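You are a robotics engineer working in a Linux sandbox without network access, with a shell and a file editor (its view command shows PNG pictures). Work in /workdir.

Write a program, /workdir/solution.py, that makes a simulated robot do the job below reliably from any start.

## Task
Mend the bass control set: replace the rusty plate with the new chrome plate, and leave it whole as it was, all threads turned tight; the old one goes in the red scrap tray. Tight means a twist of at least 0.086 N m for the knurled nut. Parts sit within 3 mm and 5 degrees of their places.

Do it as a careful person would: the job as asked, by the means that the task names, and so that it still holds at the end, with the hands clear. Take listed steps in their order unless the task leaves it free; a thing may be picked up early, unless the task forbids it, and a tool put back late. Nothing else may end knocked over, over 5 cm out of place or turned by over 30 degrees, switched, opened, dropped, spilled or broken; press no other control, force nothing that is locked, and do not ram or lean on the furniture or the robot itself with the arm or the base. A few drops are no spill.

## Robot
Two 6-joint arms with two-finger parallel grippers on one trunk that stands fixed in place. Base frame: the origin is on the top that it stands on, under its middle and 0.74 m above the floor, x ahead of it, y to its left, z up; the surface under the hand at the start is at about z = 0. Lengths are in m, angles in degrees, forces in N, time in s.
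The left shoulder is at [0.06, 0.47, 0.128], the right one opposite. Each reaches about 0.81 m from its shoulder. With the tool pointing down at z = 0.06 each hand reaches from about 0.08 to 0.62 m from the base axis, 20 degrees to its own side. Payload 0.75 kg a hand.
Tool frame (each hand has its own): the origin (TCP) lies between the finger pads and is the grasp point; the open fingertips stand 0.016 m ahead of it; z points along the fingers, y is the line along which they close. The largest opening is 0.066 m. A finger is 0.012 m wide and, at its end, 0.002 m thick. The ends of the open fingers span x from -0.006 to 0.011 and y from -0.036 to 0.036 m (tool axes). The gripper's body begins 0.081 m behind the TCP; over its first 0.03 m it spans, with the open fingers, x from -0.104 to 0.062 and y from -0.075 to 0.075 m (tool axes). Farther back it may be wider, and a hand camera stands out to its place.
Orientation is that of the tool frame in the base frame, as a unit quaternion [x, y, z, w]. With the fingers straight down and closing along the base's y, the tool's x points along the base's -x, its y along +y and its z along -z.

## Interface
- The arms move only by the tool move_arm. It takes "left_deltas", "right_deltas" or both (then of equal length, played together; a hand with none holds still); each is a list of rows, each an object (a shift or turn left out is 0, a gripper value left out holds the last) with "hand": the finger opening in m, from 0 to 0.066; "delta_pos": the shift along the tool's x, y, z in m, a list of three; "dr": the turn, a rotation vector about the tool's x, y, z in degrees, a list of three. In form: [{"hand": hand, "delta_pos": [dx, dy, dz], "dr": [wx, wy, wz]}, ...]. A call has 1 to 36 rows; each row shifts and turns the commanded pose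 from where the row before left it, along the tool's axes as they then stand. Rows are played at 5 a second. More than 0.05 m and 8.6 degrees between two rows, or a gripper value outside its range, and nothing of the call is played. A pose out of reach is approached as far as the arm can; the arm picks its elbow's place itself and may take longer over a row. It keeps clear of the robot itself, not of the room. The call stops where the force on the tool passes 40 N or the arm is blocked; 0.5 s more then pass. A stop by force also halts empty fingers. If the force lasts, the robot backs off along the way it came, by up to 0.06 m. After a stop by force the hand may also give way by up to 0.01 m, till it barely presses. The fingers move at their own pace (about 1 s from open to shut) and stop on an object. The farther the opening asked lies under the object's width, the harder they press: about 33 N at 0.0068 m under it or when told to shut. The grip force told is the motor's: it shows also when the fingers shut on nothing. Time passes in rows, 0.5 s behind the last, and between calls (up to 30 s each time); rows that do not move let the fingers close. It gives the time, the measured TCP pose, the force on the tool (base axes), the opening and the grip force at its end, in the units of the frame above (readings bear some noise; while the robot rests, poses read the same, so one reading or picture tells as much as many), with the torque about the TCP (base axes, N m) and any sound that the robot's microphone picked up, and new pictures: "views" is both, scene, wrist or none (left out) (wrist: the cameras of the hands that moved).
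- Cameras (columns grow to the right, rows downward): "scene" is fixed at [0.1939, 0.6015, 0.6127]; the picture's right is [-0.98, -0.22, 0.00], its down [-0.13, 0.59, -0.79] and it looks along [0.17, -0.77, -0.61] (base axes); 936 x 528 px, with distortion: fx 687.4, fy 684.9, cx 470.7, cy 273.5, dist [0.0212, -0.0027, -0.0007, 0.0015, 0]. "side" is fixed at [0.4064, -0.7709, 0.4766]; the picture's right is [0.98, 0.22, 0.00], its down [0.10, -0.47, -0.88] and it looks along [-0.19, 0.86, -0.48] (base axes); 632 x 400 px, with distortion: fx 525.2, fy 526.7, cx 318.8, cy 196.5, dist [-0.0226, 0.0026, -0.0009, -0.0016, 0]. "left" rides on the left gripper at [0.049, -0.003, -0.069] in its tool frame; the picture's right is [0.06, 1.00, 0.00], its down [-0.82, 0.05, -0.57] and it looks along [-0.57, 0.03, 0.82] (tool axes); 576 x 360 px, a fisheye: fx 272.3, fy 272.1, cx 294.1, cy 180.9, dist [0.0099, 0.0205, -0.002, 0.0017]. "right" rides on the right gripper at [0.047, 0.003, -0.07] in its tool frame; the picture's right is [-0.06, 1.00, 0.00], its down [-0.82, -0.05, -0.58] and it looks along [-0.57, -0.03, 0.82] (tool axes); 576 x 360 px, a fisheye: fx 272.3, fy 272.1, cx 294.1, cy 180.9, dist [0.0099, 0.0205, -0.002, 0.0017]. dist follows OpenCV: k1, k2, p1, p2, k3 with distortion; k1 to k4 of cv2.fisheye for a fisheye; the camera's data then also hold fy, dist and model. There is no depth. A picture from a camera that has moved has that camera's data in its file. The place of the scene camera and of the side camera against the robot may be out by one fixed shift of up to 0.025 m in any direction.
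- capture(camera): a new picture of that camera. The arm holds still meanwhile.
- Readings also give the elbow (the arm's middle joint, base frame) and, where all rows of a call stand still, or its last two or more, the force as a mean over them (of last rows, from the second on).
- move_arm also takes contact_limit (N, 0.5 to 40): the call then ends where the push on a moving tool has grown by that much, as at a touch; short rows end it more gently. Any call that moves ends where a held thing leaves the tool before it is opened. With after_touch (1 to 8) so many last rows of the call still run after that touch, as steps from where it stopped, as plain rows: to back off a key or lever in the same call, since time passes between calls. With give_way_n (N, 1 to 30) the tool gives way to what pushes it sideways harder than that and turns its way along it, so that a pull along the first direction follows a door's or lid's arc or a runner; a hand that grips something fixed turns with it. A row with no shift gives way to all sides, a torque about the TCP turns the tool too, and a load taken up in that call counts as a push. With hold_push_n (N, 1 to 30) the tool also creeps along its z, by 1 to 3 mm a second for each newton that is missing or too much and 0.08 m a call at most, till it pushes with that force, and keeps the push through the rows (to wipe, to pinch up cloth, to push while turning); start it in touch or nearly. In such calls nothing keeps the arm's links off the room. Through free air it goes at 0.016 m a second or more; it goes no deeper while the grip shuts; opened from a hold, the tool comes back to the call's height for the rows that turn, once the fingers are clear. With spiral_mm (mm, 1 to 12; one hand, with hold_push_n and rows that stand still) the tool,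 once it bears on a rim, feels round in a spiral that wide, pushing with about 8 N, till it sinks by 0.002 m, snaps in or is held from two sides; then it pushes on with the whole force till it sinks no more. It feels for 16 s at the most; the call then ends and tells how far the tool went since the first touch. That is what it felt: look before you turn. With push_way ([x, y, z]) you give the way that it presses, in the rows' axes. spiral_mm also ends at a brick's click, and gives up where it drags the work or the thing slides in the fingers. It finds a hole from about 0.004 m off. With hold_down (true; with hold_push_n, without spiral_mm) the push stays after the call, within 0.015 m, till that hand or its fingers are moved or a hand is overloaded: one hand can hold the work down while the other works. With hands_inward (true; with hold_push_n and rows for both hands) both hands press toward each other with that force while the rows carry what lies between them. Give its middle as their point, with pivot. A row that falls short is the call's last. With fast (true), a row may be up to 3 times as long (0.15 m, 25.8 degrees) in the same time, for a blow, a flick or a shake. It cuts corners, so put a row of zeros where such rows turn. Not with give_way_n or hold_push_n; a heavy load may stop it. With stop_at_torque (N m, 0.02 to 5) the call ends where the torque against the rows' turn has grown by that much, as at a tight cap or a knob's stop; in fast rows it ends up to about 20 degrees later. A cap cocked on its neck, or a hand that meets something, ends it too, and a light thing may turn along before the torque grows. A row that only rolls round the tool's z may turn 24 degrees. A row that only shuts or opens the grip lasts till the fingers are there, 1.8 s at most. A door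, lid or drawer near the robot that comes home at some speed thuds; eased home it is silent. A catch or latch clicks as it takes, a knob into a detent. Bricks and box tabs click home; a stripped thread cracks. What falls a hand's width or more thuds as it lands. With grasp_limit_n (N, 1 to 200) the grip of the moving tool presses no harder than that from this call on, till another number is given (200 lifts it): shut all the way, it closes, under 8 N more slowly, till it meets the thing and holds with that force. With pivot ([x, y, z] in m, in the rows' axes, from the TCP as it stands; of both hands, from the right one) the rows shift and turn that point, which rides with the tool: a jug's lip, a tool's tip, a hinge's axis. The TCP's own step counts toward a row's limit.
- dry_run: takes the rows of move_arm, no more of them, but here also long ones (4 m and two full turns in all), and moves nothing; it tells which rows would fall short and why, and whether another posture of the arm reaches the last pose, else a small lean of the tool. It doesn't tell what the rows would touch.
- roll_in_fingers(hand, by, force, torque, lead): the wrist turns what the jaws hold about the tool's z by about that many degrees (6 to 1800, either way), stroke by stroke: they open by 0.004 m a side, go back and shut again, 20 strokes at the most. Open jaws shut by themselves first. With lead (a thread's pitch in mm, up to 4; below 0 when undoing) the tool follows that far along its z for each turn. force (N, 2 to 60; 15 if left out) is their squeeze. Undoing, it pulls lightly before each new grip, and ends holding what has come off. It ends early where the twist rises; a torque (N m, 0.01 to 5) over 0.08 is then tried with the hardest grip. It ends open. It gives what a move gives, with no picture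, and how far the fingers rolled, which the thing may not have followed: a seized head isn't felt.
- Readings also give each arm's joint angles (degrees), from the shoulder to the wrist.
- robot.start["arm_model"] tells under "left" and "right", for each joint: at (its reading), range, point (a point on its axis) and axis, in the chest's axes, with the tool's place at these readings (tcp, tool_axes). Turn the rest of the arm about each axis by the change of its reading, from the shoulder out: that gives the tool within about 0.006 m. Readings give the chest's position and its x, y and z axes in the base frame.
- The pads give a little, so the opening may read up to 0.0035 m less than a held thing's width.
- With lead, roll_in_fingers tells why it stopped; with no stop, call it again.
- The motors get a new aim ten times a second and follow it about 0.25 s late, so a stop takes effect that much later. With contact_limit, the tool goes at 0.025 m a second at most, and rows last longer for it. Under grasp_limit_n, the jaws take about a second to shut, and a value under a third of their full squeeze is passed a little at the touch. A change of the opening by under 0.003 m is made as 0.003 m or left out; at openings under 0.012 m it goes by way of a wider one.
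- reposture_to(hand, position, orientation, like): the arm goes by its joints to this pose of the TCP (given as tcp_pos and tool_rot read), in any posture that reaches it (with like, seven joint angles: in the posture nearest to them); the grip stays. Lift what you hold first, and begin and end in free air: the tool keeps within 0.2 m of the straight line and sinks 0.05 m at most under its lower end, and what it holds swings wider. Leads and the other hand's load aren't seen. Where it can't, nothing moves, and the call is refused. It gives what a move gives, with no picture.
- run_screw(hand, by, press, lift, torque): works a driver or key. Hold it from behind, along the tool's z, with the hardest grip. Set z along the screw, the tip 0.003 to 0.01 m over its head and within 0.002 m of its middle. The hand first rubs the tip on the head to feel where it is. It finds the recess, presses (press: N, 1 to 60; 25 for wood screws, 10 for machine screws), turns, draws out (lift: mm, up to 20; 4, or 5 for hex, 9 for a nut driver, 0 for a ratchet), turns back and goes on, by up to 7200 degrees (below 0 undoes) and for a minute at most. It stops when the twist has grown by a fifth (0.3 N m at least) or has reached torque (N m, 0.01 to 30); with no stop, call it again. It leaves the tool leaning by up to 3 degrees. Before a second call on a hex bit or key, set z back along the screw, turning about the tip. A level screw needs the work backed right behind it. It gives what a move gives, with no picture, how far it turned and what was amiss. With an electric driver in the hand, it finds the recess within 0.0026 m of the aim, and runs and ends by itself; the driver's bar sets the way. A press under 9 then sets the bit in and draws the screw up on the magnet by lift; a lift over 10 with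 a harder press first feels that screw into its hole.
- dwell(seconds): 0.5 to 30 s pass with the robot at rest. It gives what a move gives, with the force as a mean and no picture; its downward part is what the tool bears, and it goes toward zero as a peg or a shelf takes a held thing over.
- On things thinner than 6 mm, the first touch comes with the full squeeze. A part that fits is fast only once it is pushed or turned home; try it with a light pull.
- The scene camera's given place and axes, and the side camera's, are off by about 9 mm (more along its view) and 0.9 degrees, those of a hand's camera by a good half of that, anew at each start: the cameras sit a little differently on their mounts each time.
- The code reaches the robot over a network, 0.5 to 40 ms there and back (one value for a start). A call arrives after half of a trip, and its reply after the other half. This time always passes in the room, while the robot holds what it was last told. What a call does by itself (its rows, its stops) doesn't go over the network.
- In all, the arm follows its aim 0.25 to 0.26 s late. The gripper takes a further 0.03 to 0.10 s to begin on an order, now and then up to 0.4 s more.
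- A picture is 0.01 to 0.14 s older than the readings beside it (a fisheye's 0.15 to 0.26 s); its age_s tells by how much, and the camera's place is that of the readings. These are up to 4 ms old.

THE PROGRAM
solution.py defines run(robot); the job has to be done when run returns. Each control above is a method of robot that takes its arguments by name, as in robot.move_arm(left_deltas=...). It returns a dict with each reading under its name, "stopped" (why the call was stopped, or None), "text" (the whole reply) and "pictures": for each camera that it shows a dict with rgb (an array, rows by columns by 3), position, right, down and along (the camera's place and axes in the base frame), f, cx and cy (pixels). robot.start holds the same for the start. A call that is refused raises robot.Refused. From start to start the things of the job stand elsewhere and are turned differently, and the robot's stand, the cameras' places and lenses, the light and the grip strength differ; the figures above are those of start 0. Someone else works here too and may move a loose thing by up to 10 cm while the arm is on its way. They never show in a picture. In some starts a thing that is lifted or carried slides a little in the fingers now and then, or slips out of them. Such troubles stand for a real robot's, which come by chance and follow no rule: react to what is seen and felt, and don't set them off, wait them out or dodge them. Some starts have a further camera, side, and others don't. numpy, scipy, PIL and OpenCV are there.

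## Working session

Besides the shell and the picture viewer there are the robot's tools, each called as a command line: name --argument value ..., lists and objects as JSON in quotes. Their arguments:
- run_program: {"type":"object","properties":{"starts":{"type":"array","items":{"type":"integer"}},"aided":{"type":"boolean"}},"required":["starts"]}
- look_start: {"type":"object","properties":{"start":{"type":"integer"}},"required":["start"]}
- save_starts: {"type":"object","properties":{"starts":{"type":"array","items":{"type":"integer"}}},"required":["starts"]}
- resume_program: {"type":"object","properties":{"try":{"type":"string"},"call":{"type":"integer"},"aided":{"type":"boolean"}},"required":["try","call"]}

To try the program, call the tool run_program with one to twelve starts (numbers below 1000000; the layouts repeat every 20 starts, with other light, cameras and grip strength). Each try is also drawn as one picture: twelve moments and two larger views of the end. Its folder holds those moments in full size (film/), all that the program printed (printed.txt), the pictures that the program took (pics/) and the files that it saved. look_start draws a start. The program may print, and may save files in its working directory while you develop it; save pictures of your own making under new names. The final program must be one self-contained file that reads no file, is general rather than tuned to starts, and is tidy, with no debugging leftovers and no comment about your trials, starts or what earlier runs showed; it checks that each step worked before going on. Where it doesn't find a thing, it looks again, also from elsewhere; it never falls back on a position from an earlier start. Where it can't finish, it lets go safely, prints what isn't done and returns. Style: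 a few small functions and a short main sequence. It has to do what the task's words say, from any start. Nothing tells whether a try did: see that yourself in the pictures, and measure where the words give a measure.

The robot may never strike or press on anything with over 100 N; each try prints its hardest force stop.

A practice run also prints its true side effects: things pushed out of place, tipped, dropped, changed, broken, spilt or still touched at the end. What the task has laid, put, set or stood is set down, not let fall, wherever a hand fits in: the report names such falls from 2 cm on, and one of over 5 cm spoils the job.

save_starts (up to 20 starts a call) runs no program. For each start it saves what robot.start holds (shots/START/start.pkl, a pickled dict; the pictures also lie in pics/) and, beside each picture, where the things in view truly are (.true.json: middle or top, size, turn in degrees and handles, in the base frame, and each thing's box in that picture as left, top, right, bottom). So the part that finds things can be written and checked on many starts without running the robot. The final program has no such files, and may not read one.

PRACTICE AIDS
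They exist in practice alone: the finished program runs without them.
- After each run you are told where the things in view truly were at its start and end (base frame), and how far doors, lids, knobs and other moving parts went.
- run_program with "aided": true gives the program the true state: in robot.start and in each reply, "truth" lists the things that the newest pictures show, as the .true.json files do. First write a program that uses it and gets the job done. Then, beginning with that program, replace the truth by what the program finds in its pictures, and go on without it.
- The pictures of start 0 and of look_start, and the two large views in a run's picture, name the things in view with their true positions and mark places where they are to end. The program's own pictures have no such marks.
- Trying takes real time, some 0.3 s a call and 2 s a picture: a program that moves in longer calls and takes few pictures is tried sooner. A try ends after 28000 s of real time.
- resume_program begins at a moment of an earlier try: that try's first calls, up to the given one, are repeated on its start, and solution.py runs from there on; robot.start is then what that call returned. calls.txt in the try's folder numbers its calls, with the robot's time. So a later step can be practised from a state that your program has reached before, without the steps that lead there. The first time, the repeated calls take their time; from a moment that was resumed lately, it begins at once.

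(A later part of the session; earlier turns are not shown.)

View /workdir/pics/all_scene.png

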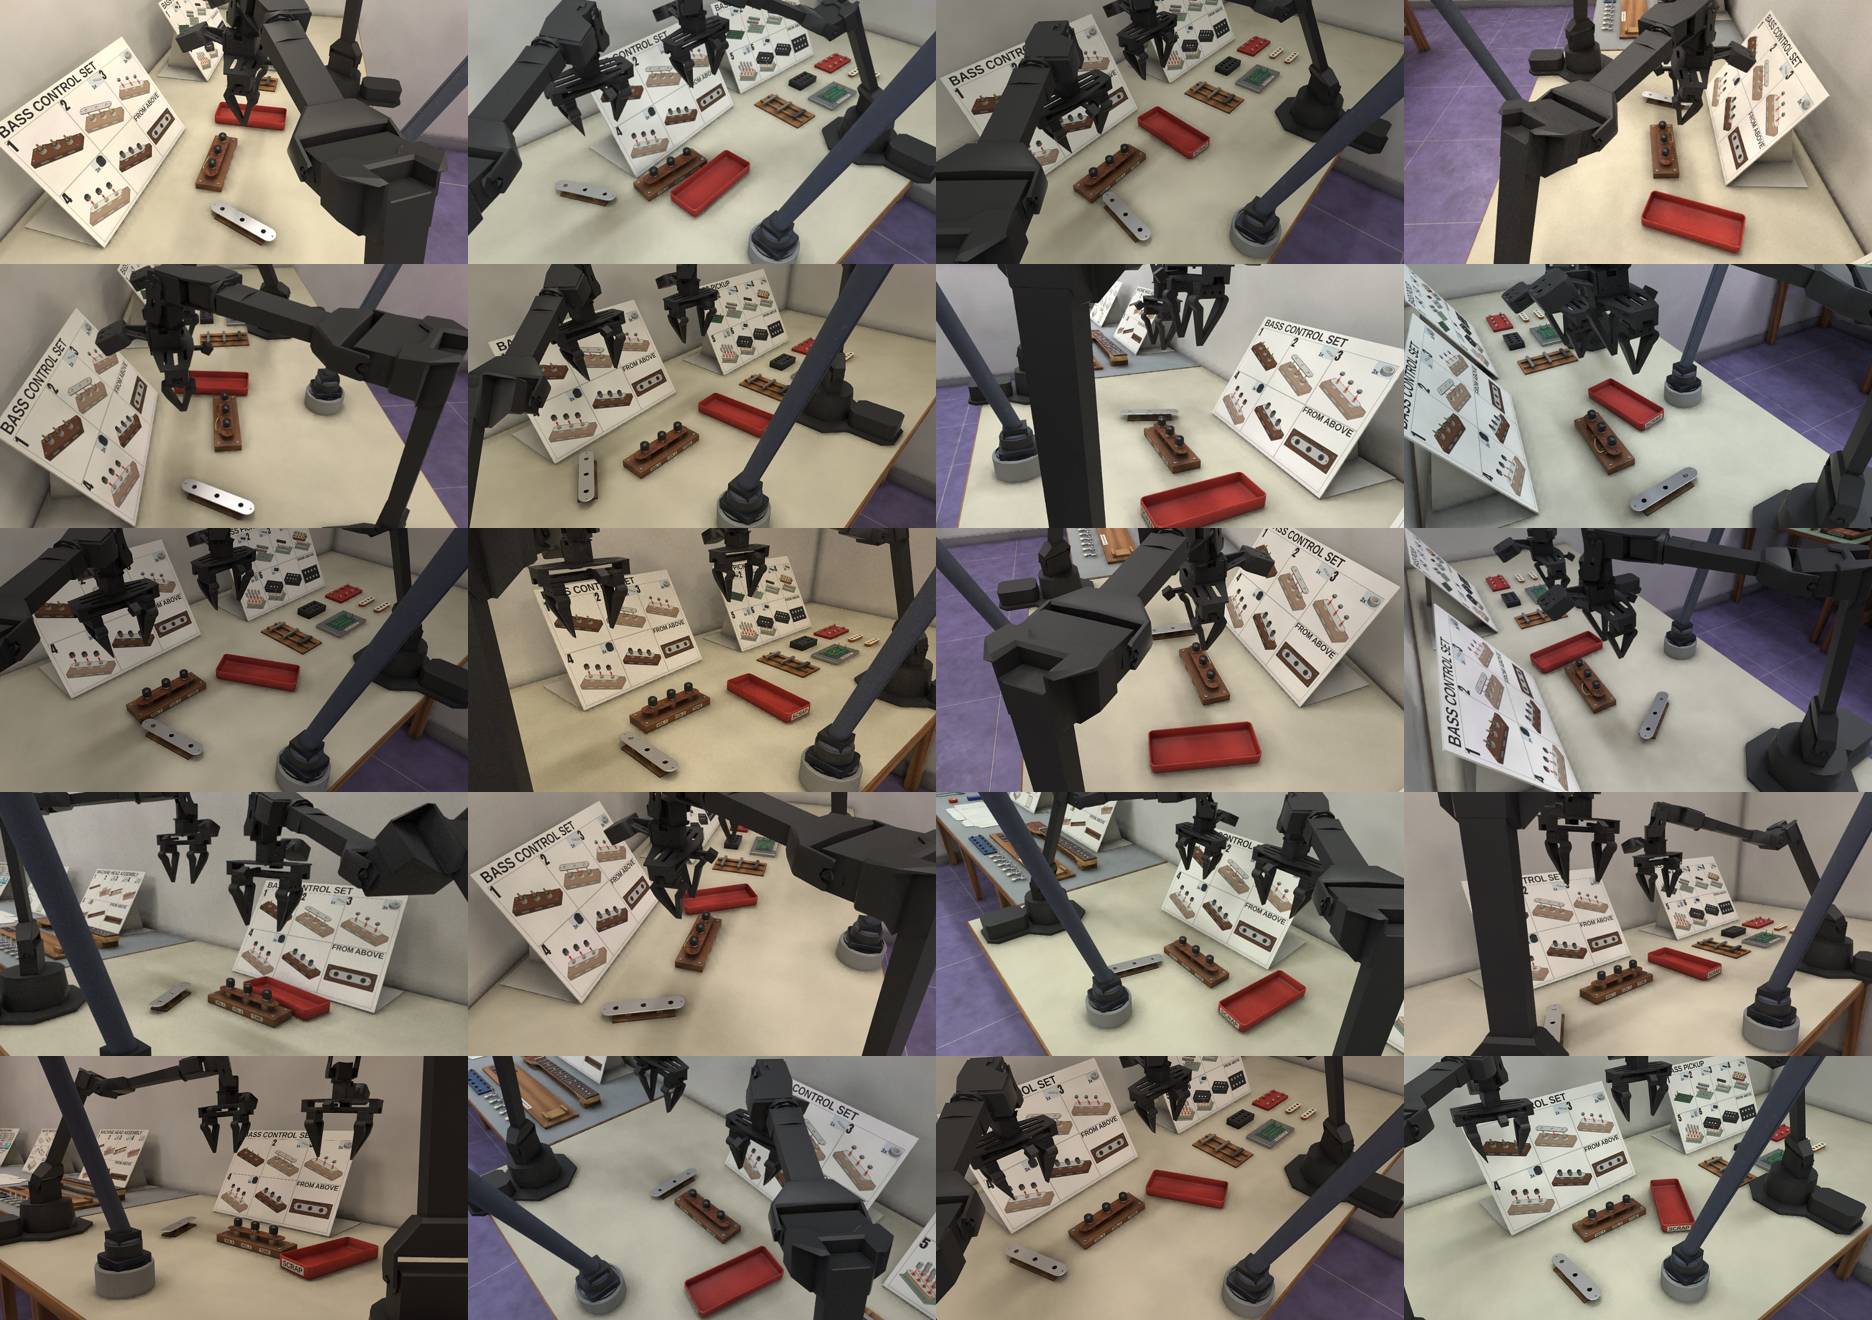

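```bash
cd /workdir; python3 -c "
from PIL import Image
a=Image.open('shots/0/pics/000_scene.png').crop((0,70,380,500)).resize((950,1075),Image.LANCZOS)
b=Image.open('shots/0/pics/000_scene.png').crop((380,250,560,500)).resize((774,1075),Image.LANCZOS)
W=Image.new('RGB',(1724,1075)); W.paste(a,(0,0)); W.paste(b,(950,0)); W.save('pics/z0.png')
ims=[Image.open(f'shots/{s}/pics/000_{c}.png') for s in (0,1,2,12) for c in ('left','right','side')]
W=Image.new('RGB',(576*3,360*4))
for i,m in enumerate(ims): W.paste(m,((i%3)*576,(i//3)*360))
W.save('pics/z1.png')
"
```

```text
(no output)
```

View /workdir/pics/z0.png

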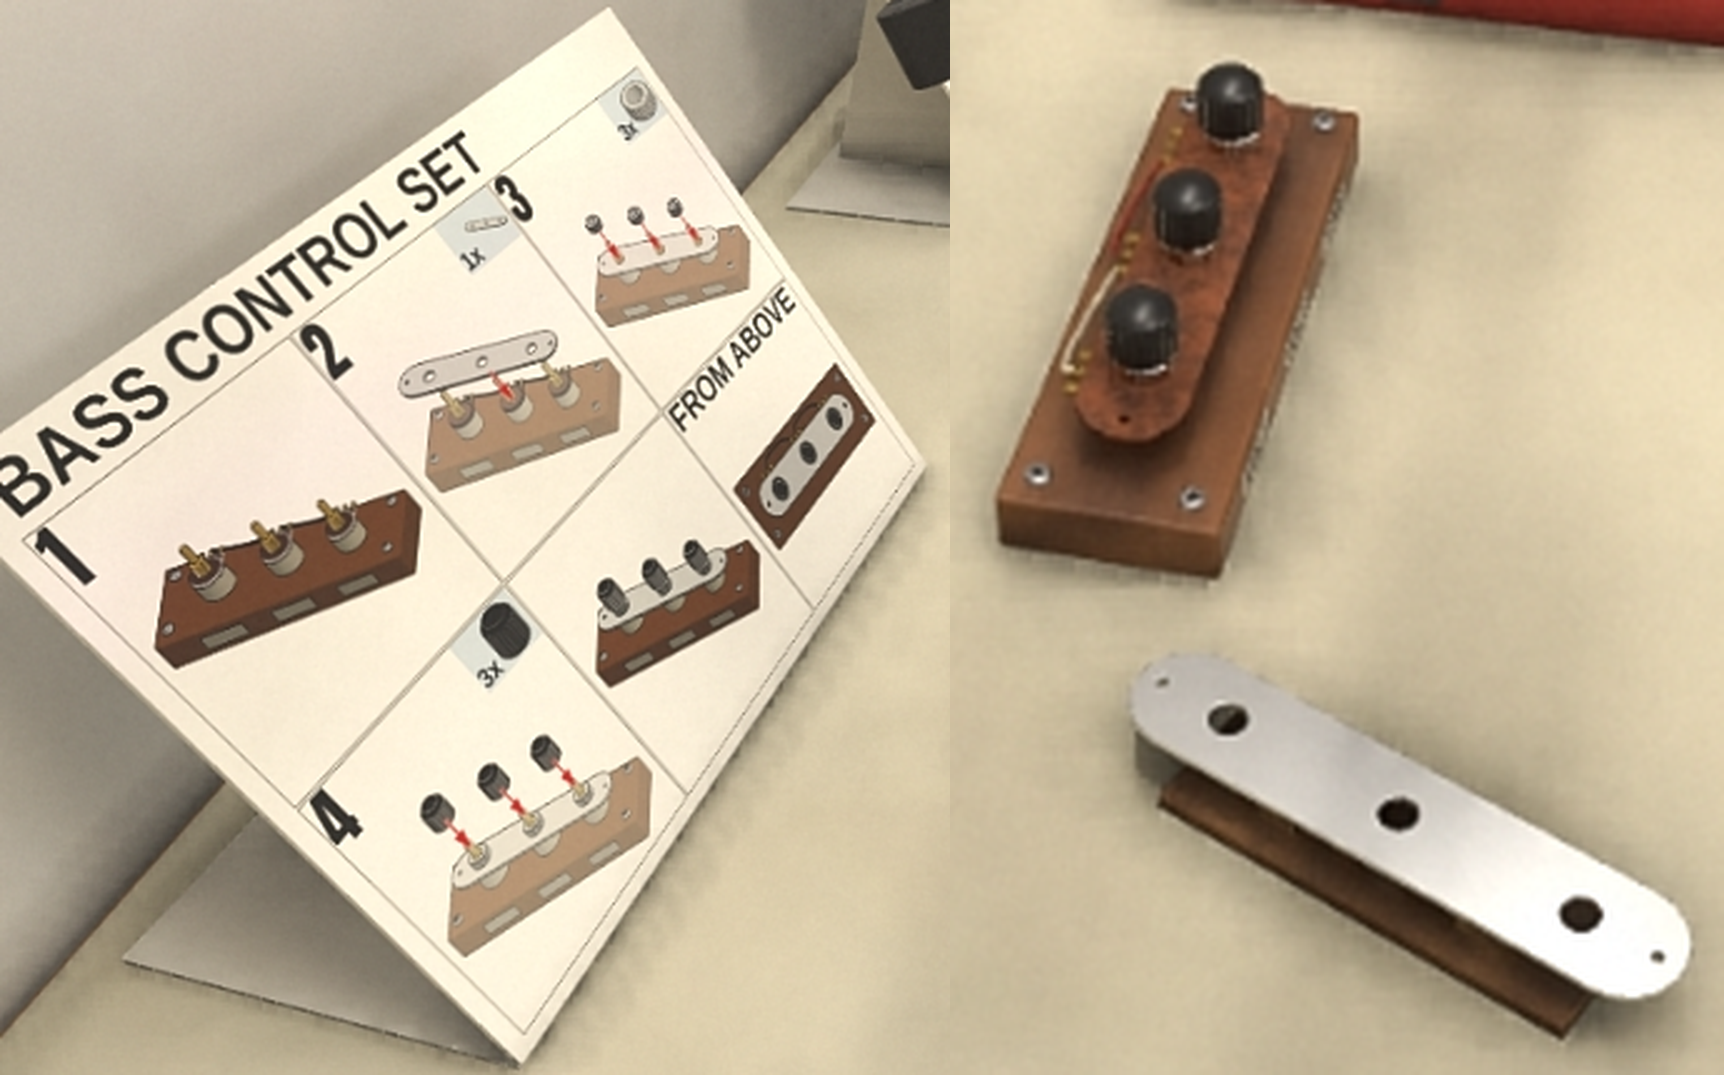

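View /workdir/pics/z1.png

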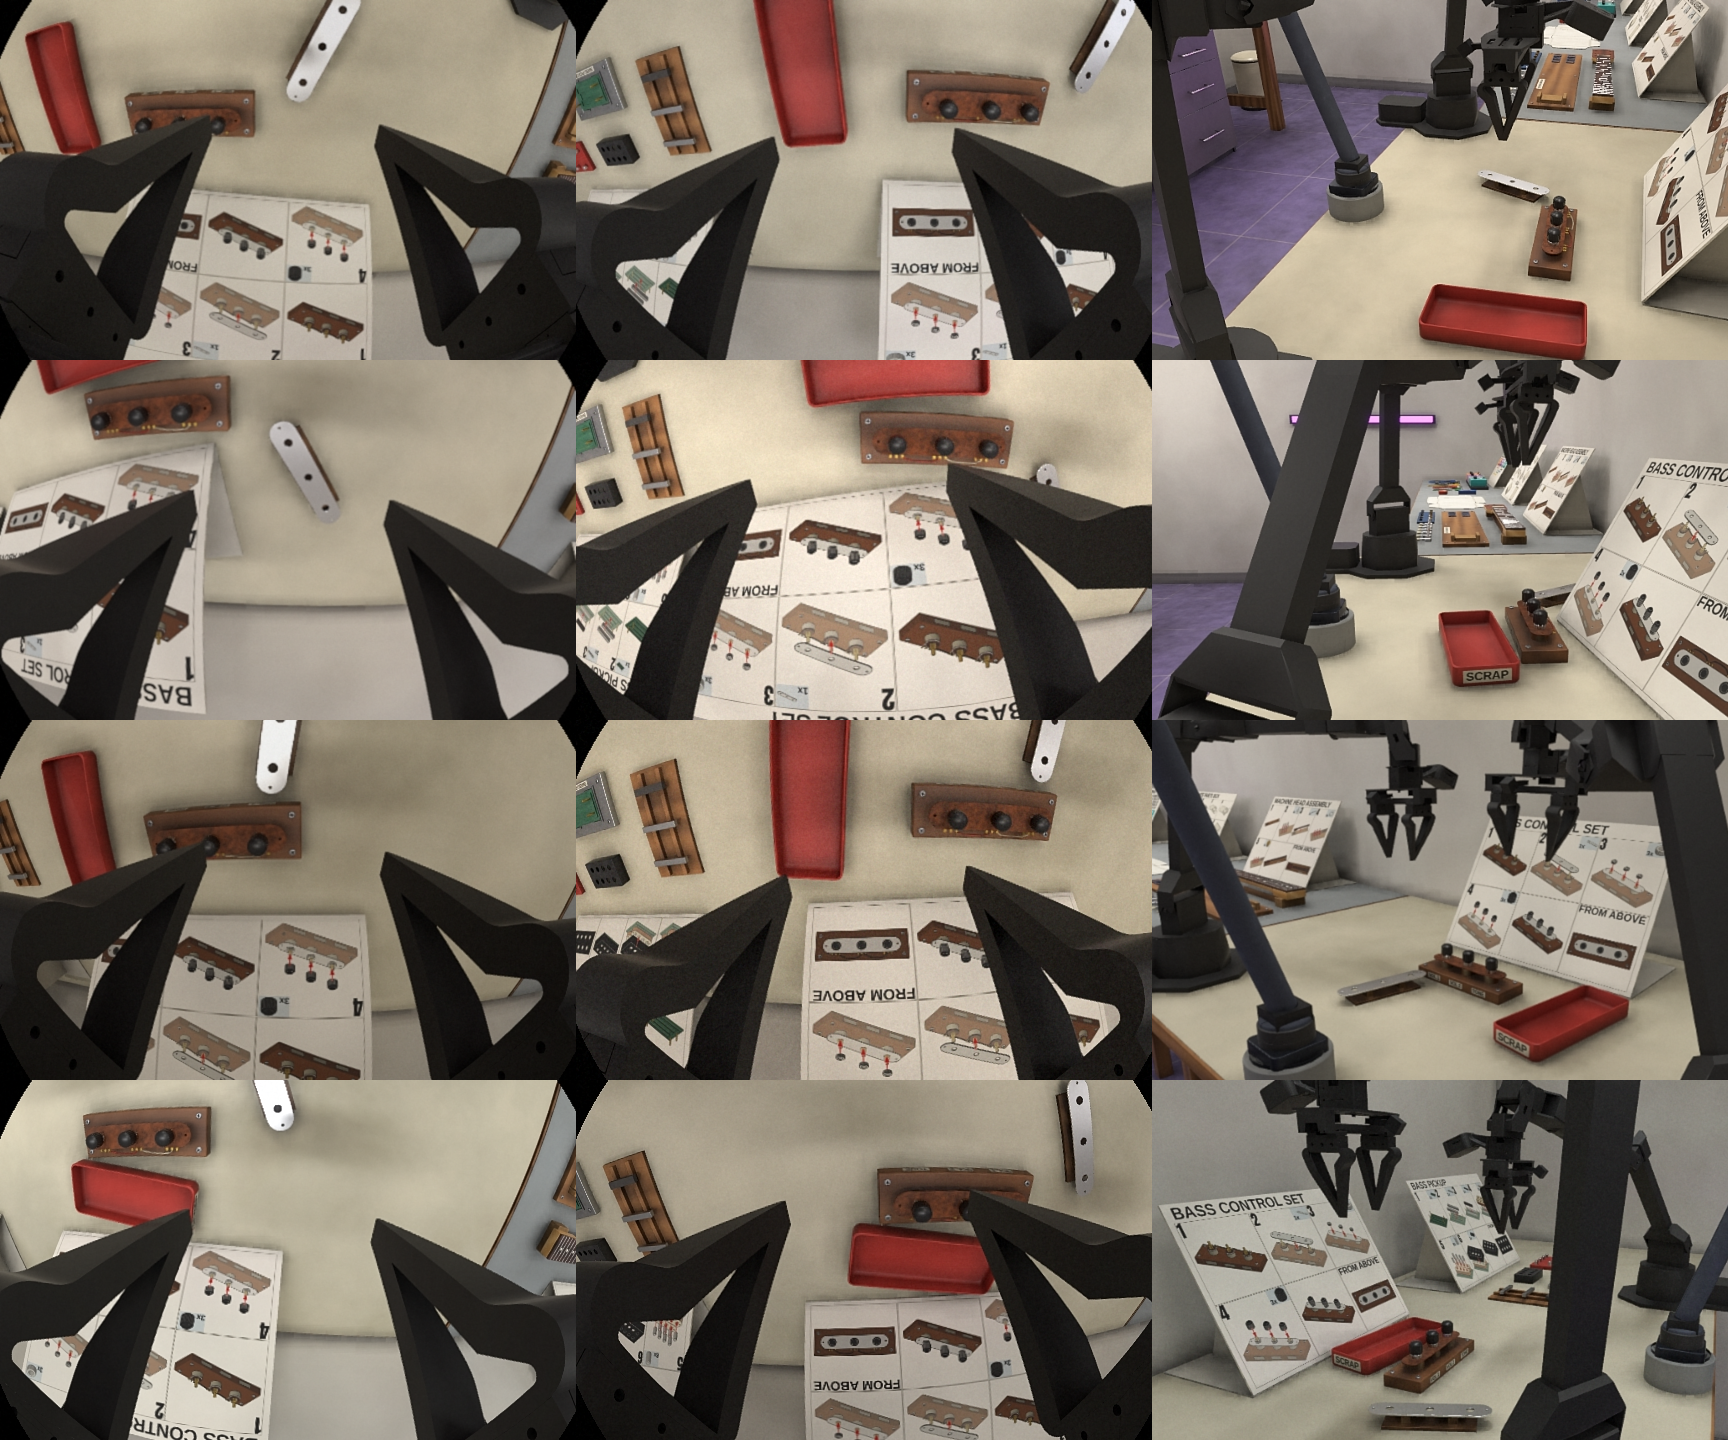

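```bash
cd /workdir; cat > solution.py <<'E'
import numpy as np, pickle
from scipy.spatial.transform import Rotation as Rot
DOWN = np.diag([-1.,1.,-1.])
LOG=[]
def pose(r,h): return np.array(r[h+'_tcp_pos']), Rot.from_quat(r[h+'_tool_rot']).as_matrix()
def rows(p0,R0,p1,R1,hand=None,step=0.03,astep=8):
    rv=Rot.from_matrix(R0.T@R1).as_rotvec(degrees=True)
    n=int(max(1,np.ceil(np.linalg.norm(p1-p0)/step),np.ceil(np.linalg.norm(rv)/astep)))
    out=[];R=R0
    for i in range(n):
        d={'delta_pos':(R.T@(p1-p0)/n).tolist(),'dr':(rv/n).tolist()}
        if hand is not None: d['hand']=hand
        out.append(d); R=R@Rot.from_rotvec(rv/n,degrees=True).as_matrix()
    return out
def show(tag,r,h):
    p,R=pose(r,h); LOG.append((tag,h,r))
    print(tag,r['time'],p,Rot.from_matrix(R@DOWN.T).as_rotvec(degrees=True).round(2),r[h+'_wrist_force'],r[h+'_gripper_width'],r[h+'_joint angles'],r['stopped'])
def run(robot):
    r=robot.start
    h='right'
    cp,cR=pose(r,'left')
    r=robot.move_arm(left_deltas=rows(cp,cR,np.array([0.25,0.30,0.25]),DOWN))
    show('leftaway',r,'left'); print(r['text'])
    cp,cR=pose(robot.start,h)
    for z in (0.20,0.16,0.12,0.095):
        t=np.array([0.366,-0.04,z])
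        r=robot.move_arm(right_deltas=rows(cp,cR,t,DOWN),views='wrist'); cp,cR=t,DOWN
        show('z%.2f'%z,r,h)
        r=robot.move_arm(right_deltas=[{}]); show(' still',r,h)
    print(r['text'])
    print(r.keys())
    for i in range(6):
        r=robot.move_arm(right_deltas=[{'delta_pos':[0.001,0,0]}]); show(' x+1',r,h)
    for i in range(6):
        r=robot.move_arm(right_deltas=[{'delta_pos':[-0.001,0,0]}]); show(' x-1',r,h)
    for i in range(6):
        r=robot.move_arm(right_deltas=[{'delta_pos':[0,0.001,0]}]); show(' y+1',r,h)
    for i in range(6):
        r=robot.move_arm(right_deltas=[{'delta_pos':[0,-0.001,0]}]); show(' y-1',r,h)
    for i in range(6):
        r=robot.move_arm(right_deltas=[{'delta_pos':[0,0,-0.001]}]); show(' up',r,h)
    for w in (0.04,0.02,0.0):
        r=robot.move_arm(right_deltas=[{'hand':w}],views='wrist'); show('w',r,h)
    r=robot.capture(camera='right'); print(r.keys(), r['text']); LOG.append(('cap',h,r))
    r=robot.capture(camera='scene')
    print(robot.dry_run(right_deltas=[{'delta_pos':[0,0.15,0]}]))
    print([a for a in dir(robot) if not a.startswith('_')])
    pickle.dump(LOG,open('log.pkl','wb'))
E
```

```text
(no output)
```

run_program --starts '[0]' --aided true

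```text
start 0: the program ran to its end; ended at 34 s after 45 calls; force stops 0; side effects: none; picture: runs/002_start0/film.png
truly, at the start (base frame, m): chrome plate middle [0.268, 0.137, 0.019], turned -23.0 degrees; knurled nut middle [0.366, 0.012, 0.039], turned -90.0 degrees; dome knob middle [0.366, 0.012, 0.053], turned -90.0 degrees; knurled nut middle [0.366, -0.04, 0.039], turned -90.0 degrees; dome knob middle [0.366, -0.04, 0.053], turned -90.0 degrees; knurled nut middle [0.366, -0.092, 0.039], turned -90.0 degrees; dome knob middle [0.366, -0.092, 0.053], turned -90.0 degrees; rusty plate middle [0.366, -0.04, 0.035], turned -90.0 degrees; red scrap tray top [0.318, -0.256, 0.004], turned -88.0 degrees; scrap tray middle [0.318, -0.256, 0.014], turned -88.0 degrees; plate rest middle [0.268, 0.137, 0.009], turned -113.0 degrees; leaflet middle [0.608, 0.037, 0.133], turned -94.0 degrees; ferrite bar middle [0.296, -0.48, 0.018], turned -90.0 degrees; keeper bar middle [0.351, -0.48, 0.018], turned -90.0 degrees; ribbed board middle [0.351, -0.48, 0.007], turned -90.0 degrees; keeper bar middle [0.406, -0.48, 0.018], turned -90.0 degrees
truly, at the end (base frame, m): chrome plate middle [0.268, 0.137, 0.019], turned -23.0 degrees; knurled nut middle [0.366, 0.012, 0.039], turned -90.0 degrees; dome knob middle [0.366, 0.012, 0.053], turned -90.0 degrees; knurled nut middle [0.366, -0.04, 0.039], turned -90.0 degrees; dome knob middle [0.366, -0.04, 0.053], turned -90.0 degrees; knurled nut middle [0.366, -0.092, 0.039], turned -90.0 degrees; dome knob middle [0.366, -0.092, 0.053], turned -90.0 degrees; rusty plate middle [0.366, -0.04, 0.035], turned -90.0 degrees; red scrap tray top [0.318, -0.256, 0.004], turned -88.0 degrees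; plate rest middle [0.268, 0.137, 0.009], turned -113.0 degrees; scrap tray middle [0.318, -0.256, 0.014], turned -88.0 degrees; leaflet middle [0.608, 0.037, 0.133], turned -94.0 degrees
8.7, 0.0, 58.1, 0.0, 84.8, 55.0] None
w 32.3 [ 0.3647 -0.0397  0.0904] [-1.03  0.8  -0.23] [3.6, 7.1, -1.8] 0.04 [54.7, 38.7, 0.0, 58.0, 0.1, 84.6, 54.9] None
w 33.2 [ 0.3649 -0.0399  0.0906] [-1.15  0.69 -0.34] [-0.6, 0.9, -3.4] 0.02 [54.7, 38.6, 0.0, 58.0, 0.0, 84.7, 54.9] None
w 34.1 [ 0.3651 -0.0401  0.0909] [-1.15  0.69 -0.34] [1.1, 1.4, -3.1] 0.0 [54.7, 38.6, 0.0, 58.0, -0.1, 84.7, 54.9] None
dict_keys(['stopped', 'text', 'taken', 'truth', 'pictures']) taken
{'stopped': None, 'text': 'right hand would fall short: row 1 (row 1: the arm is stretched; short by 0.09 m and 0.0 degrees; no clear posture reaches the last pose from here)', 'right hand would fall short': 'row 1 (row 1: the arm is stretched; short by 0.09 m and 0.0 degrees; no clear posture reaches the last pose from here)', 'truth': [{'name': 'chrome plate', 'centre': [0.268, 0.137, 0.019], 'size': [0.16, 0.032, 0.002], 'yaw': -23.0, 'tilt': 0, 'foot_top_z': [0.018, 0.02]}, {'name': 'knurled nut', 'centre': [0.366, 0.012, 0.039], 'size': [0.017, 0.017, 0.006], 'yaw': -90.0, 'tilt': 0, 'foot_top_z': [0.036, 0.042]}, {'name': 'dome knob', 'centre': [0.366, 0.012, 0.053], 'size': [0.02, 0.02, 0.018], 'yaw': -90.0, 'tilt': 0, 'foot_top_z': [0.044, 0.062]}, {'name': 'knurled nut', 'centre': [0.366, -0.04, 0.039], 'size': [0.017, 0.017, 0.006], 'yaw': -90.0, 'tilt': 0, 'foot_top_z': [0.036, 0.042]}, {'name': 'dome knob', 'centre': [0.366, -0.04, 0.053], 'size': [0.02, 0.02, 0.018], 'yaw': -90.0, 'tilt': 0, 'foot_top_z': [0.044, 0.062]}, {'name': 'knurled nut', 'centre': [0.366, -0.092, 0.039], 'size': [0.017, 0.017, 0.006], 'yaw':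 -90.0, 'tilt': 0, 'foot_top_z': [0.036, 0.042]}, {'name': 'dome knob', 'centre': [0.366, -0.092, 0.053], 'size': [0.02, 0.02, 0.018], 'yaw': -90.0, 'tilt': 0, 'foot_top_z': [0.044, 0.062]}, {'name': 'rusty plate', 'centre': [0.366, -0.04, 0.035], 'size': [0.16, 0.032, 0.002], 'yaw': -90.0, 'tilt': 0, 'foot_top_z': [0.034, 0.036]}, {'name': 'red scrap tray', 'top': [0.318, -0.256, 0.004], 'size': [0.076, 0.2], 'yaw': -88.0}, {'name': 'plate rest', 'centre': [0.268, 0.137, 0.009], 'size': [0.04, 0.12, 0.018], 'yaw': -113.0, 'tilt': 0, 'foot_top_z': [0.0, 0.018]}, {'name': 'scrap tray', 'centre': [0.318, -0.256, 0.014], 'size': [0.085, 0.21, 0.028], 'yaw': -88.0, 'tilt': 0, 'foot_top_z': [0.0, 0.028]}, {'name': 'leaflet', 'centre': [0.608, 0.037, 0.133], 'size': [0.42, 0.193, 0.265], 'yaw': -94.0, 'tilt': 0, 'foot_top_z': [0.0, 0.265]}], 'pictures': {}}
['Refused', 'start']
```

```bash
cd /workdir; ls runs runs/002_start0 runs/002_start0/*/; cut -c1-260 runs/002_start0/printed.txt; head -5 runs/002_start0/calls.txt | cut -c1-300
```

```text
runs:
002_start0

runs/002_start0:
calls.txt
film
film.png
log.pkl
pics
printed.txt
solution.py

runs/002_start0/film/:
00_0s.png
01_5s.png
02_5s.png
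03_11s.png
04_16s.png
05_21s.png
06_21s.png
07_26s.png
08_31s.png
09_34s.png
10_34s.png
11_34s.png

runs/002_start0/pics/:
000_left.json
000_left.png
000_right.json
000_right.png
000_scene.json
000_scene.png
000_side.json
000_side.png
002_right.json
002_right.png
004_right.json
004_right.png
007_right.json
007_right.png
009_right.json
009_right.png
046_right.json
046_right.png
047_right.json
047_right.png
048_right.json
048_right.png
049_right.json
049_right.png
050_scene.json
050_scene.png
leftaway 2.1 [0.2508 0.2994 0.2487] [-0.34  0.23  0.23] [4.9, -3.9, 4.2] 0.0661 [41.5, -19.4, 0.0, 106.0, 0.4, 93.4, 41.7] None
time: 2.1
left_tcp_pos: [0.2508, 0.2994, 0.2487]
left_tool_rot: [-0.002, 1.0, -0.003, -0.002]
left_wrist_force: [4.9, -3.9, 4.2]
left_torque: [-0.01, 0.08, 0.04]
left_gripper_width: 0.0661
left_grasp_force: 0.1
left_joint angles: [41.5, -19.4, 0.0, 106.0, 0.4, 93.4, 41.7]
left_elbow: [0.027, 0.499, 0.431]
right_tcp_pos: [0.3035, -0.1804, 0.2609]
right_tool_rot: [-0.003, 1.0, -0.006, -0.006]
right_wrist_force: [-0.8, -1.2, -0.8]
right_torque: [0.1, 0.0, 0.06]
right_gripper_width: 0.0661
right_grasp_force: 0.0
right_joint angles: [49.9, 4.8, 0.0, 77.8, 0.1, 98.5, 49.5]
right_elbow: [0.114, -0.4049, 0.422]
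left joints allow a turn about the tool's z of: [210.0, -130.0]
chest position: [0.0002, 0.0002, 0.128]
chest axes: [[1.0, 0.0, 0.0], [0.0, 1.0, 0.0], [0.0, 0.0, 1.0]]
z0.20 3.8 [ 0.3682 -0.0407  0.2005] [-0.34  0.34  0.34] [-9.3, -14.0, -6.2] 0.0661 [54.3, 41.3, 0.0, 32.1, 0.1, 107.1, 54.0] None
 still 4.5 [ 0.3687 -0.0399  0.2007] [-0.23  0.23  0.34] [-8.9, -14.3, -6.2] 0.0661 [54.3, 41.5, 0.0, 31.6, 0.1, 107.2, 54.0] None
z0.16 5.4 [ 0.3685 -0.04    0.15  ] [-1.03  0.69 -0.11] [12.7, 17.0, 2.7] 0.0661 [54.3, 38.9, 0.0, 46.2, 0.0, 96.2, 54.4] None
 still 6.2 [ 0.3686 -0.0399  0.1498] [-0.92  0.57 -0.23] [12.2, 15.4, 3.2] 0.0661 [54.3, 38.8, 0.0, 46.3, 0.0, 96.0, 54.5] None
z0.12 7.1 [ 0.3687 -0.04    0.1111] [-0.92  0.57 -0.23] [11.3, 14.0, 1.3] 0.0661 [54.3, 38.6, 0.0, 54.2, 0.0, 88.4, 54.5] None
 still 7.8 [ 0.3683 -0.0404  0.1099] [-1.03  0.69 -0.23] [11.3, 15.6, 1.0] 0.0661 [54.3, 38.5, 0.0, 54.5, 0.0, 88.1, 54.5] None
z0.10 8.6 [ 0.368  -0.0403  0.0918] [-0.46  0.34 -0.34] [7.2, 8.7, 1.6] 0.0661 [54.4, 38.4, 0.0, 58.3, 0.0, 84.0, 54.6] None
 still 9.3 [ 0.368  -0.0403  0.0913] [-0.46  0.34 -0.34] [6.9, 8.1, 1.3] 0.0661 [54.4, 38.4, 0.0, 58.4, 0.0, 83.8, 54.6] None
time: 9.3
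left_tcp_pos: [0.2501, 0.2998, 0.2482]
left_tool_rot: [-0.002, 1.0, -0.003, -0.003]
left_wrist_force: [2.7, -3.3, 0.8]
left_mean force: [2.7, -4.14, 1.39]
left_torque: [0.01, -0.1, 0.07]
left_gripper_width: 0.0661
left_grasp_force: 0.0
left_joint angles: [41.5, -19.6, 0.0, 106.2, 0.5, 93.3, 41.7]
left_elbow: [0.027, 0.499, 0.431]
right_tcp_pos: [0.368, -0.0403, 0.0913]
right_tool_rot: [0.003, 1.0, -0.004, -0.003]
right_wrist_force: [6.9, 8.1, 1.3]
right_mean force: [7.42, 8.82, 1.67]
right_torque: [-0.04, 0.14, 0.11]
right_gripper_width: 0.0661
right_grasp_force: 0.0
right_joint angles: [54.4, 38.4, 0.0, 58.4, 0.0, 83.8, 54.6]
right_elbow: [0.1961, -0.2809, 0.3259]
right joints allow a turn about the tool's z of: [120.0, -230.0]
chest position: [0.0002, 0.0002, 0.128]
chest axes: [[1.0, 0.0, 0.0], [0.0, 1.0, 0.0], [0.0, 0.0, 1.0]]
dict_keys(['stopped', 'text', 'time', 'left_tcp_pos', 'left_tool_rot', 'left_wrist_force', 'left_mean force', 'left_torque', 'left_gripper_width', 'left_grasp_force', 'left_joint angles', 'left_elbow', 'right_tcp_pos', 'right_tool_rot', 'right_wrist_force', 'r
 x+1 10.0 [ 0.3678 -0.0404  0.0907] [-0.46  0.34 -0.34] [7.6, 9.5, 1.0] 0.0661 [54.4, 38.4, 0.0, 58.5, 0.0, 83.7, 54.6] None
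 x+1 10.7 [ 0.3663 -0.0407  0.0885] [-0.69  0.46 -0.34] [9.4, 12.0, 1.6] 0.0661 [54.5, 38.3, 0.0, 59.0, 0.0, 83.5, 54.7] None
 x+1 11.4 [ 0.3658 -0.0411  0.0877] [-0.8   0.46 -0.34] [9.1, 12.5, 1.6] 0.0661 [54.5, 38.3, 0.0, 59.2, 0.0, 83.5, 54.8] None
 x+1 12.4 [ 0.3644 -0.0407  0.0868] [-0.8   0.46 -0.34] [9.5, 11.9, -0.2] 0.0661 [54.7, 38.3, 0.0, 59.4, 0.0, 83.3, 54.9] None
 x+1 13.1 [ 0.3636 -0.0403  0.0861] [-0.8   0.46 -0.34] [8.1, 10.5, -0.4] 0.0661 [54.8, 38.3, 0.0, 59.5, 0.0, 83.2, 55.0] None
 x+1 13.8 [ 0.3632 -0.0406  0.0854] [-0.92  0.57 -0.34] [10.6, 13.4, 0.7] 0.0661 [54.8, 38.2, 0.0, 59.7, 0.0, 83.2, 55.0] None
 x-1 14.5 [ 0.3631 -0.0406  0.0855] [-0.92  0.57 -0.34] [9.3, 12.4, -0.7] 0.0661 [54.8, 38.2, 0.0, 59.7, 0.0, 83.2, 55.1] None
 x-1 15.3 [ 0.3631 -0.0406  0.0856] [-0.92  0.57 -0.34] [7.2, 9.1, 0.2] 0.0661 [54.8, 38.2, 0.0, 59.7, 0.0, 83.2, 55.1] None
 x-1 16.0 [ 0.3631 -0.0406  0.0857] [-0.92  0.57 -0.34] [2.0, 0.6, -2.4] 0.0661 [54.8, 38.2, 0.0, 59.7, 0.0, 83.2, 55.1] None
 x-1 16.7 [ 0.3629 -0.0408  0.0862] [-1.03  0.57 -0.34] [-3.7, -4.3, -3.1] 0.0661 [54.8, 38.2, 0.0, 59.7, 0.0, 83.3, 55.1] None
 x-1 17.4 [ 0.3631 -0.0405  0.0872] [-0.92  0.57 -0.34] [-2.6, -2.4, -2.4] 0.0661 [54.8, 38.2, 0.0, 59.5, 0.0, 83.5, 55.1] None
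 x-1 18.1 [ 0.3632 -0.0404  0.0874] [-0.92  0.57 -0.34] [-3.2, -4.0, -3.0] 0.0661 [54.8, 38.2, 0.0, 59.4, 0.0, 83.5, 55.1] None
 y+1 18.9 [ 0.3642 -0.0391  0.0907] [-0.69  0.46 -0.34] [-6.1, -7.9, -3.2] 0.0661 [54.8, 38.2, 0.0, 58.8, 0.0, 83.8, 55.1] None
 y+1 19.6 [ 0.3647 -0.0384  0.093 ] [-0.46  0.34 -0.34] [-7.7, -9.6, -3.3] 0.0661 [54.8, 38.2, 0.0, 58.3, 0.0, 84.1, 55.1] None
 y+1 20.3 [ 0.3649 -0.0384  0.0937] [-0.46  0.34 -0.34] [-7.8, -11.2, -2.8] 0.0661 [54.8, 38.2, 0.0, 58.2, 0.0, 84.1, 55.1] None
 y+1 21.0 [ 0.3658 -0.037   0.0957] [-0.23  0.11 -0.34] [-9.4, -13.5, -1.5] 0.0661 [54.8, 38.3, 0.0, 57.7, 0.0, 84.4, 55.1] None
 y+1 21.8 [ 0.3661 -0.0366  0.0956] [-0.23  0.11 -0.34] [-8.3, -12.8, -2.7] 0.0661 [54.8, 38.4, 0.0, 57.5, 0.0, 84.4, 55.1] None
 y+1 22.5 [ 0.3667 -0.0354  0.0958] [-0.23  0.11 -0.34] [-8.9, -13.8, -1.9] 0.0661 [54.8, 38.8, 0.0, 56.8, 0.0, 84.7, 55.1] None
 y-1 23.2 [ 0.3668 -0.0353  0.0958] [-0.23  0.11 -0.34] [-3.9, -5.3, 0.2] 0.0661 [54.8, 38.8, 0.0, 56.8, 0.0, 84.7, 55.1] None
 y-1 23.9 [ 0.3669 -0.0351  0.0958] [-0.23  0.   -0.34] [-0.1, 0.5, 2.1] 0.0661 [54.8, 38.8, 0.0, 56.8, 0.0, 84.6, 55.1] None
 y-1 24.6 [ 0.367  -0.0347  0.0957] [-0.11  0.   -0.34] [2.9, 5.0, 2.4] 0.0661 [54.8, 38.8, 0.0, 56.8, 0.0, 84.5, 55.1] None
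 y-1 25.4 [ 0.3663 -0.0358  0.0931] [-0.34  0.11 -0.34] [5.9, 7.1, 2.2] 0.0661 [54.8, 38.8, 0.0, 57.3, 0.0, 84.3, 55.1] None
 y-1 26.1 [ 0.3655 -0.0371  0.0902] [-0.57  0.34 -0.34] [6.6, 10.5, 1.8] 0.0661 [54.8, 38.8, 0.0, 57.9, 0.0, 84.1, 55.1] None
 y-1 26.8 [ 0.365  -0.0375  0.0885] [-0.69  0.34 -0.34] [7.3, 12.2, 0.1] 0.0661 [54.8, 38.8, 0.0, 58.3, 0.0, 83.9, 55.1] None
 up 27.5 [ 0.3646 -0.0384  0.0881] [-0.92  0.57 -0.34] [2.5, 5.6, -2.6] 0.0661 [54.8, 38.7, 0.0, 58.3, 0.0, 84.0, 55.1] None
 up 28.2 [ 0.3645 -0.0387  0.0882] [-1.03  0.57 -0.34] [5.3, 8.4, -1.5] 0.0661 [54.8, 38.7, 0.0, 58.4, 0.0, 84.1, 55.1] None
 up 29.0 [ 0.3643 -0.0394  0.0884] [-1.15  0.69 -0.34] [0.8, 2.3, -3.7] 0.0661 [54.8, 38.7, 0.0, 58.3, 0.0, 84.3, 55.0] None
 up 29.7 [ 0.364  -0.0398  0.0886] [-1.26  0.8  -0.34] [0.4, 1.0, -3.7] 0.0661 [54.8, 38.7, 0.0, 58.3, 0.0, 84.5, 55.0] None
 up 30.4 [ 0.3641 -0.0398  0.0888] [-1.26  0.8  -0.23] [0.7, 1.1, -4.4] 0.0661 [54.8, 38.7, 0.0, 58.3, 0.0, 84.5, 55.0] None
 up 31.1 [ 0.3641 -0.0401  0.0901] [-1.26  0.8  -0.23] [-1.1, -1.4, -4.0] 0.0661 [54.8, 38.7, 0.0, 58.1, 0.0, 84.8, 55.0] None
w 32.3 [ 0.3647 -0.0397  0.0904] [-1.03  0.8  -0.23] [3.6, 7.1, -1.8] 0.04 [54.7, 38.7, 0.0, 58.0, 0.1, 84.6, 54.9] None
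w 33.2 [ 0.3649 -0.0399  0.0906] [-1.15  0.69 -0.34] [-0.6, 0.9, -3.4] 0.02 [54.7, 38.6, 0.0, 58.0, 0.0, 84.7, 54.9] None
w 34.1 [ 0.3651 -0.0401  0.0909] [-1.15  0.69 -0.34] [1.1, 1.4, -3.1] 0.0 [54.7, 38.6, 0.0, 58.0, -0.1, 84.7, 54.9] None
dict_keys(['stopped', 'text', 'taken', 'truth', 'pictures']) taken
{'stopped': None, 'text': 'right hand would fall short: row 1 (row 1: the arm is stretched; short by 0.09 m and 0.0 degrees; no clear posture reaches the last pose from here)', 'right hand would fall short': 'row 1 (row 1: the arm is stretched; short by 0.09 m
['Refused', 'start']
1 2.1 s move_arm
2 3.8 s move_arm
3 4.5 s move_arm
4 5.4 s move_arm
5 6.2 s move_arm
```

View /workdir/runs/002_start0/film.png

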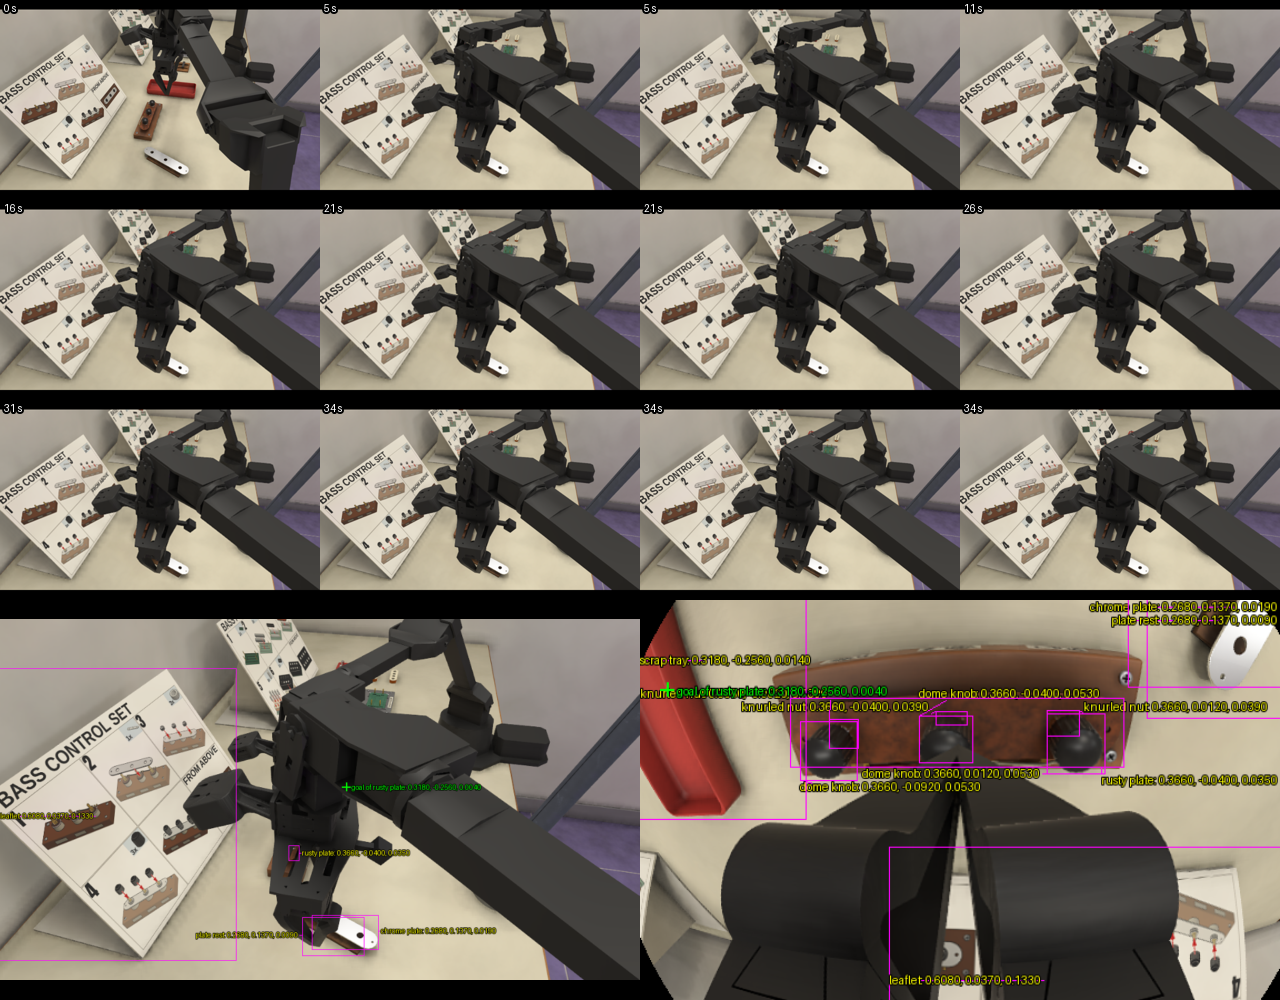

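```bash
cd /workdir; cat > mont.py <<'E'
import sys
from PIL import Image, ImageDraw
def mont(files,out,cols=2,scale=1.5,crop=None):
    ims=[]
    for f in files:
        m=Image.open(f).convert('RGB')
        if crop: m=m.crop(crop)
        m=m.resize((int(m.width*scale),int(m.height*scale)),Image.BICUBIC)
        ImageDraw.Draw(m).text((3,3),f.split('/')[-1],fill=(0,255,0))
        ims.append(m)
    w=max(m.width for m in ims);h=max(m.height for m in ims)
    W=Image.new('RGB',(w*cols,h*((len(ims)+cols-1)//cols)))
    for i,m in enumerate(ims): W.paste(m,((i%cols)*w,(i//cols)*h))
    W.save(out)
if __name__=='__main__':
    a=sys.argv[1:]
    crop=tuple(map(int,a[3].split(','))) if a[3]!='-' else None
    mont(a[4:],a[0],int(a[1]),float(a[2]),crop)
E
P=runs/002_start0/pics; python3 mont.py pics/m.png 2 1.6 - $P/002_right.png $P/004_right.png $P/007_right.png $P/009_right.png $P/047_right.png $P/049_right.png
```

```text
(no output)
```

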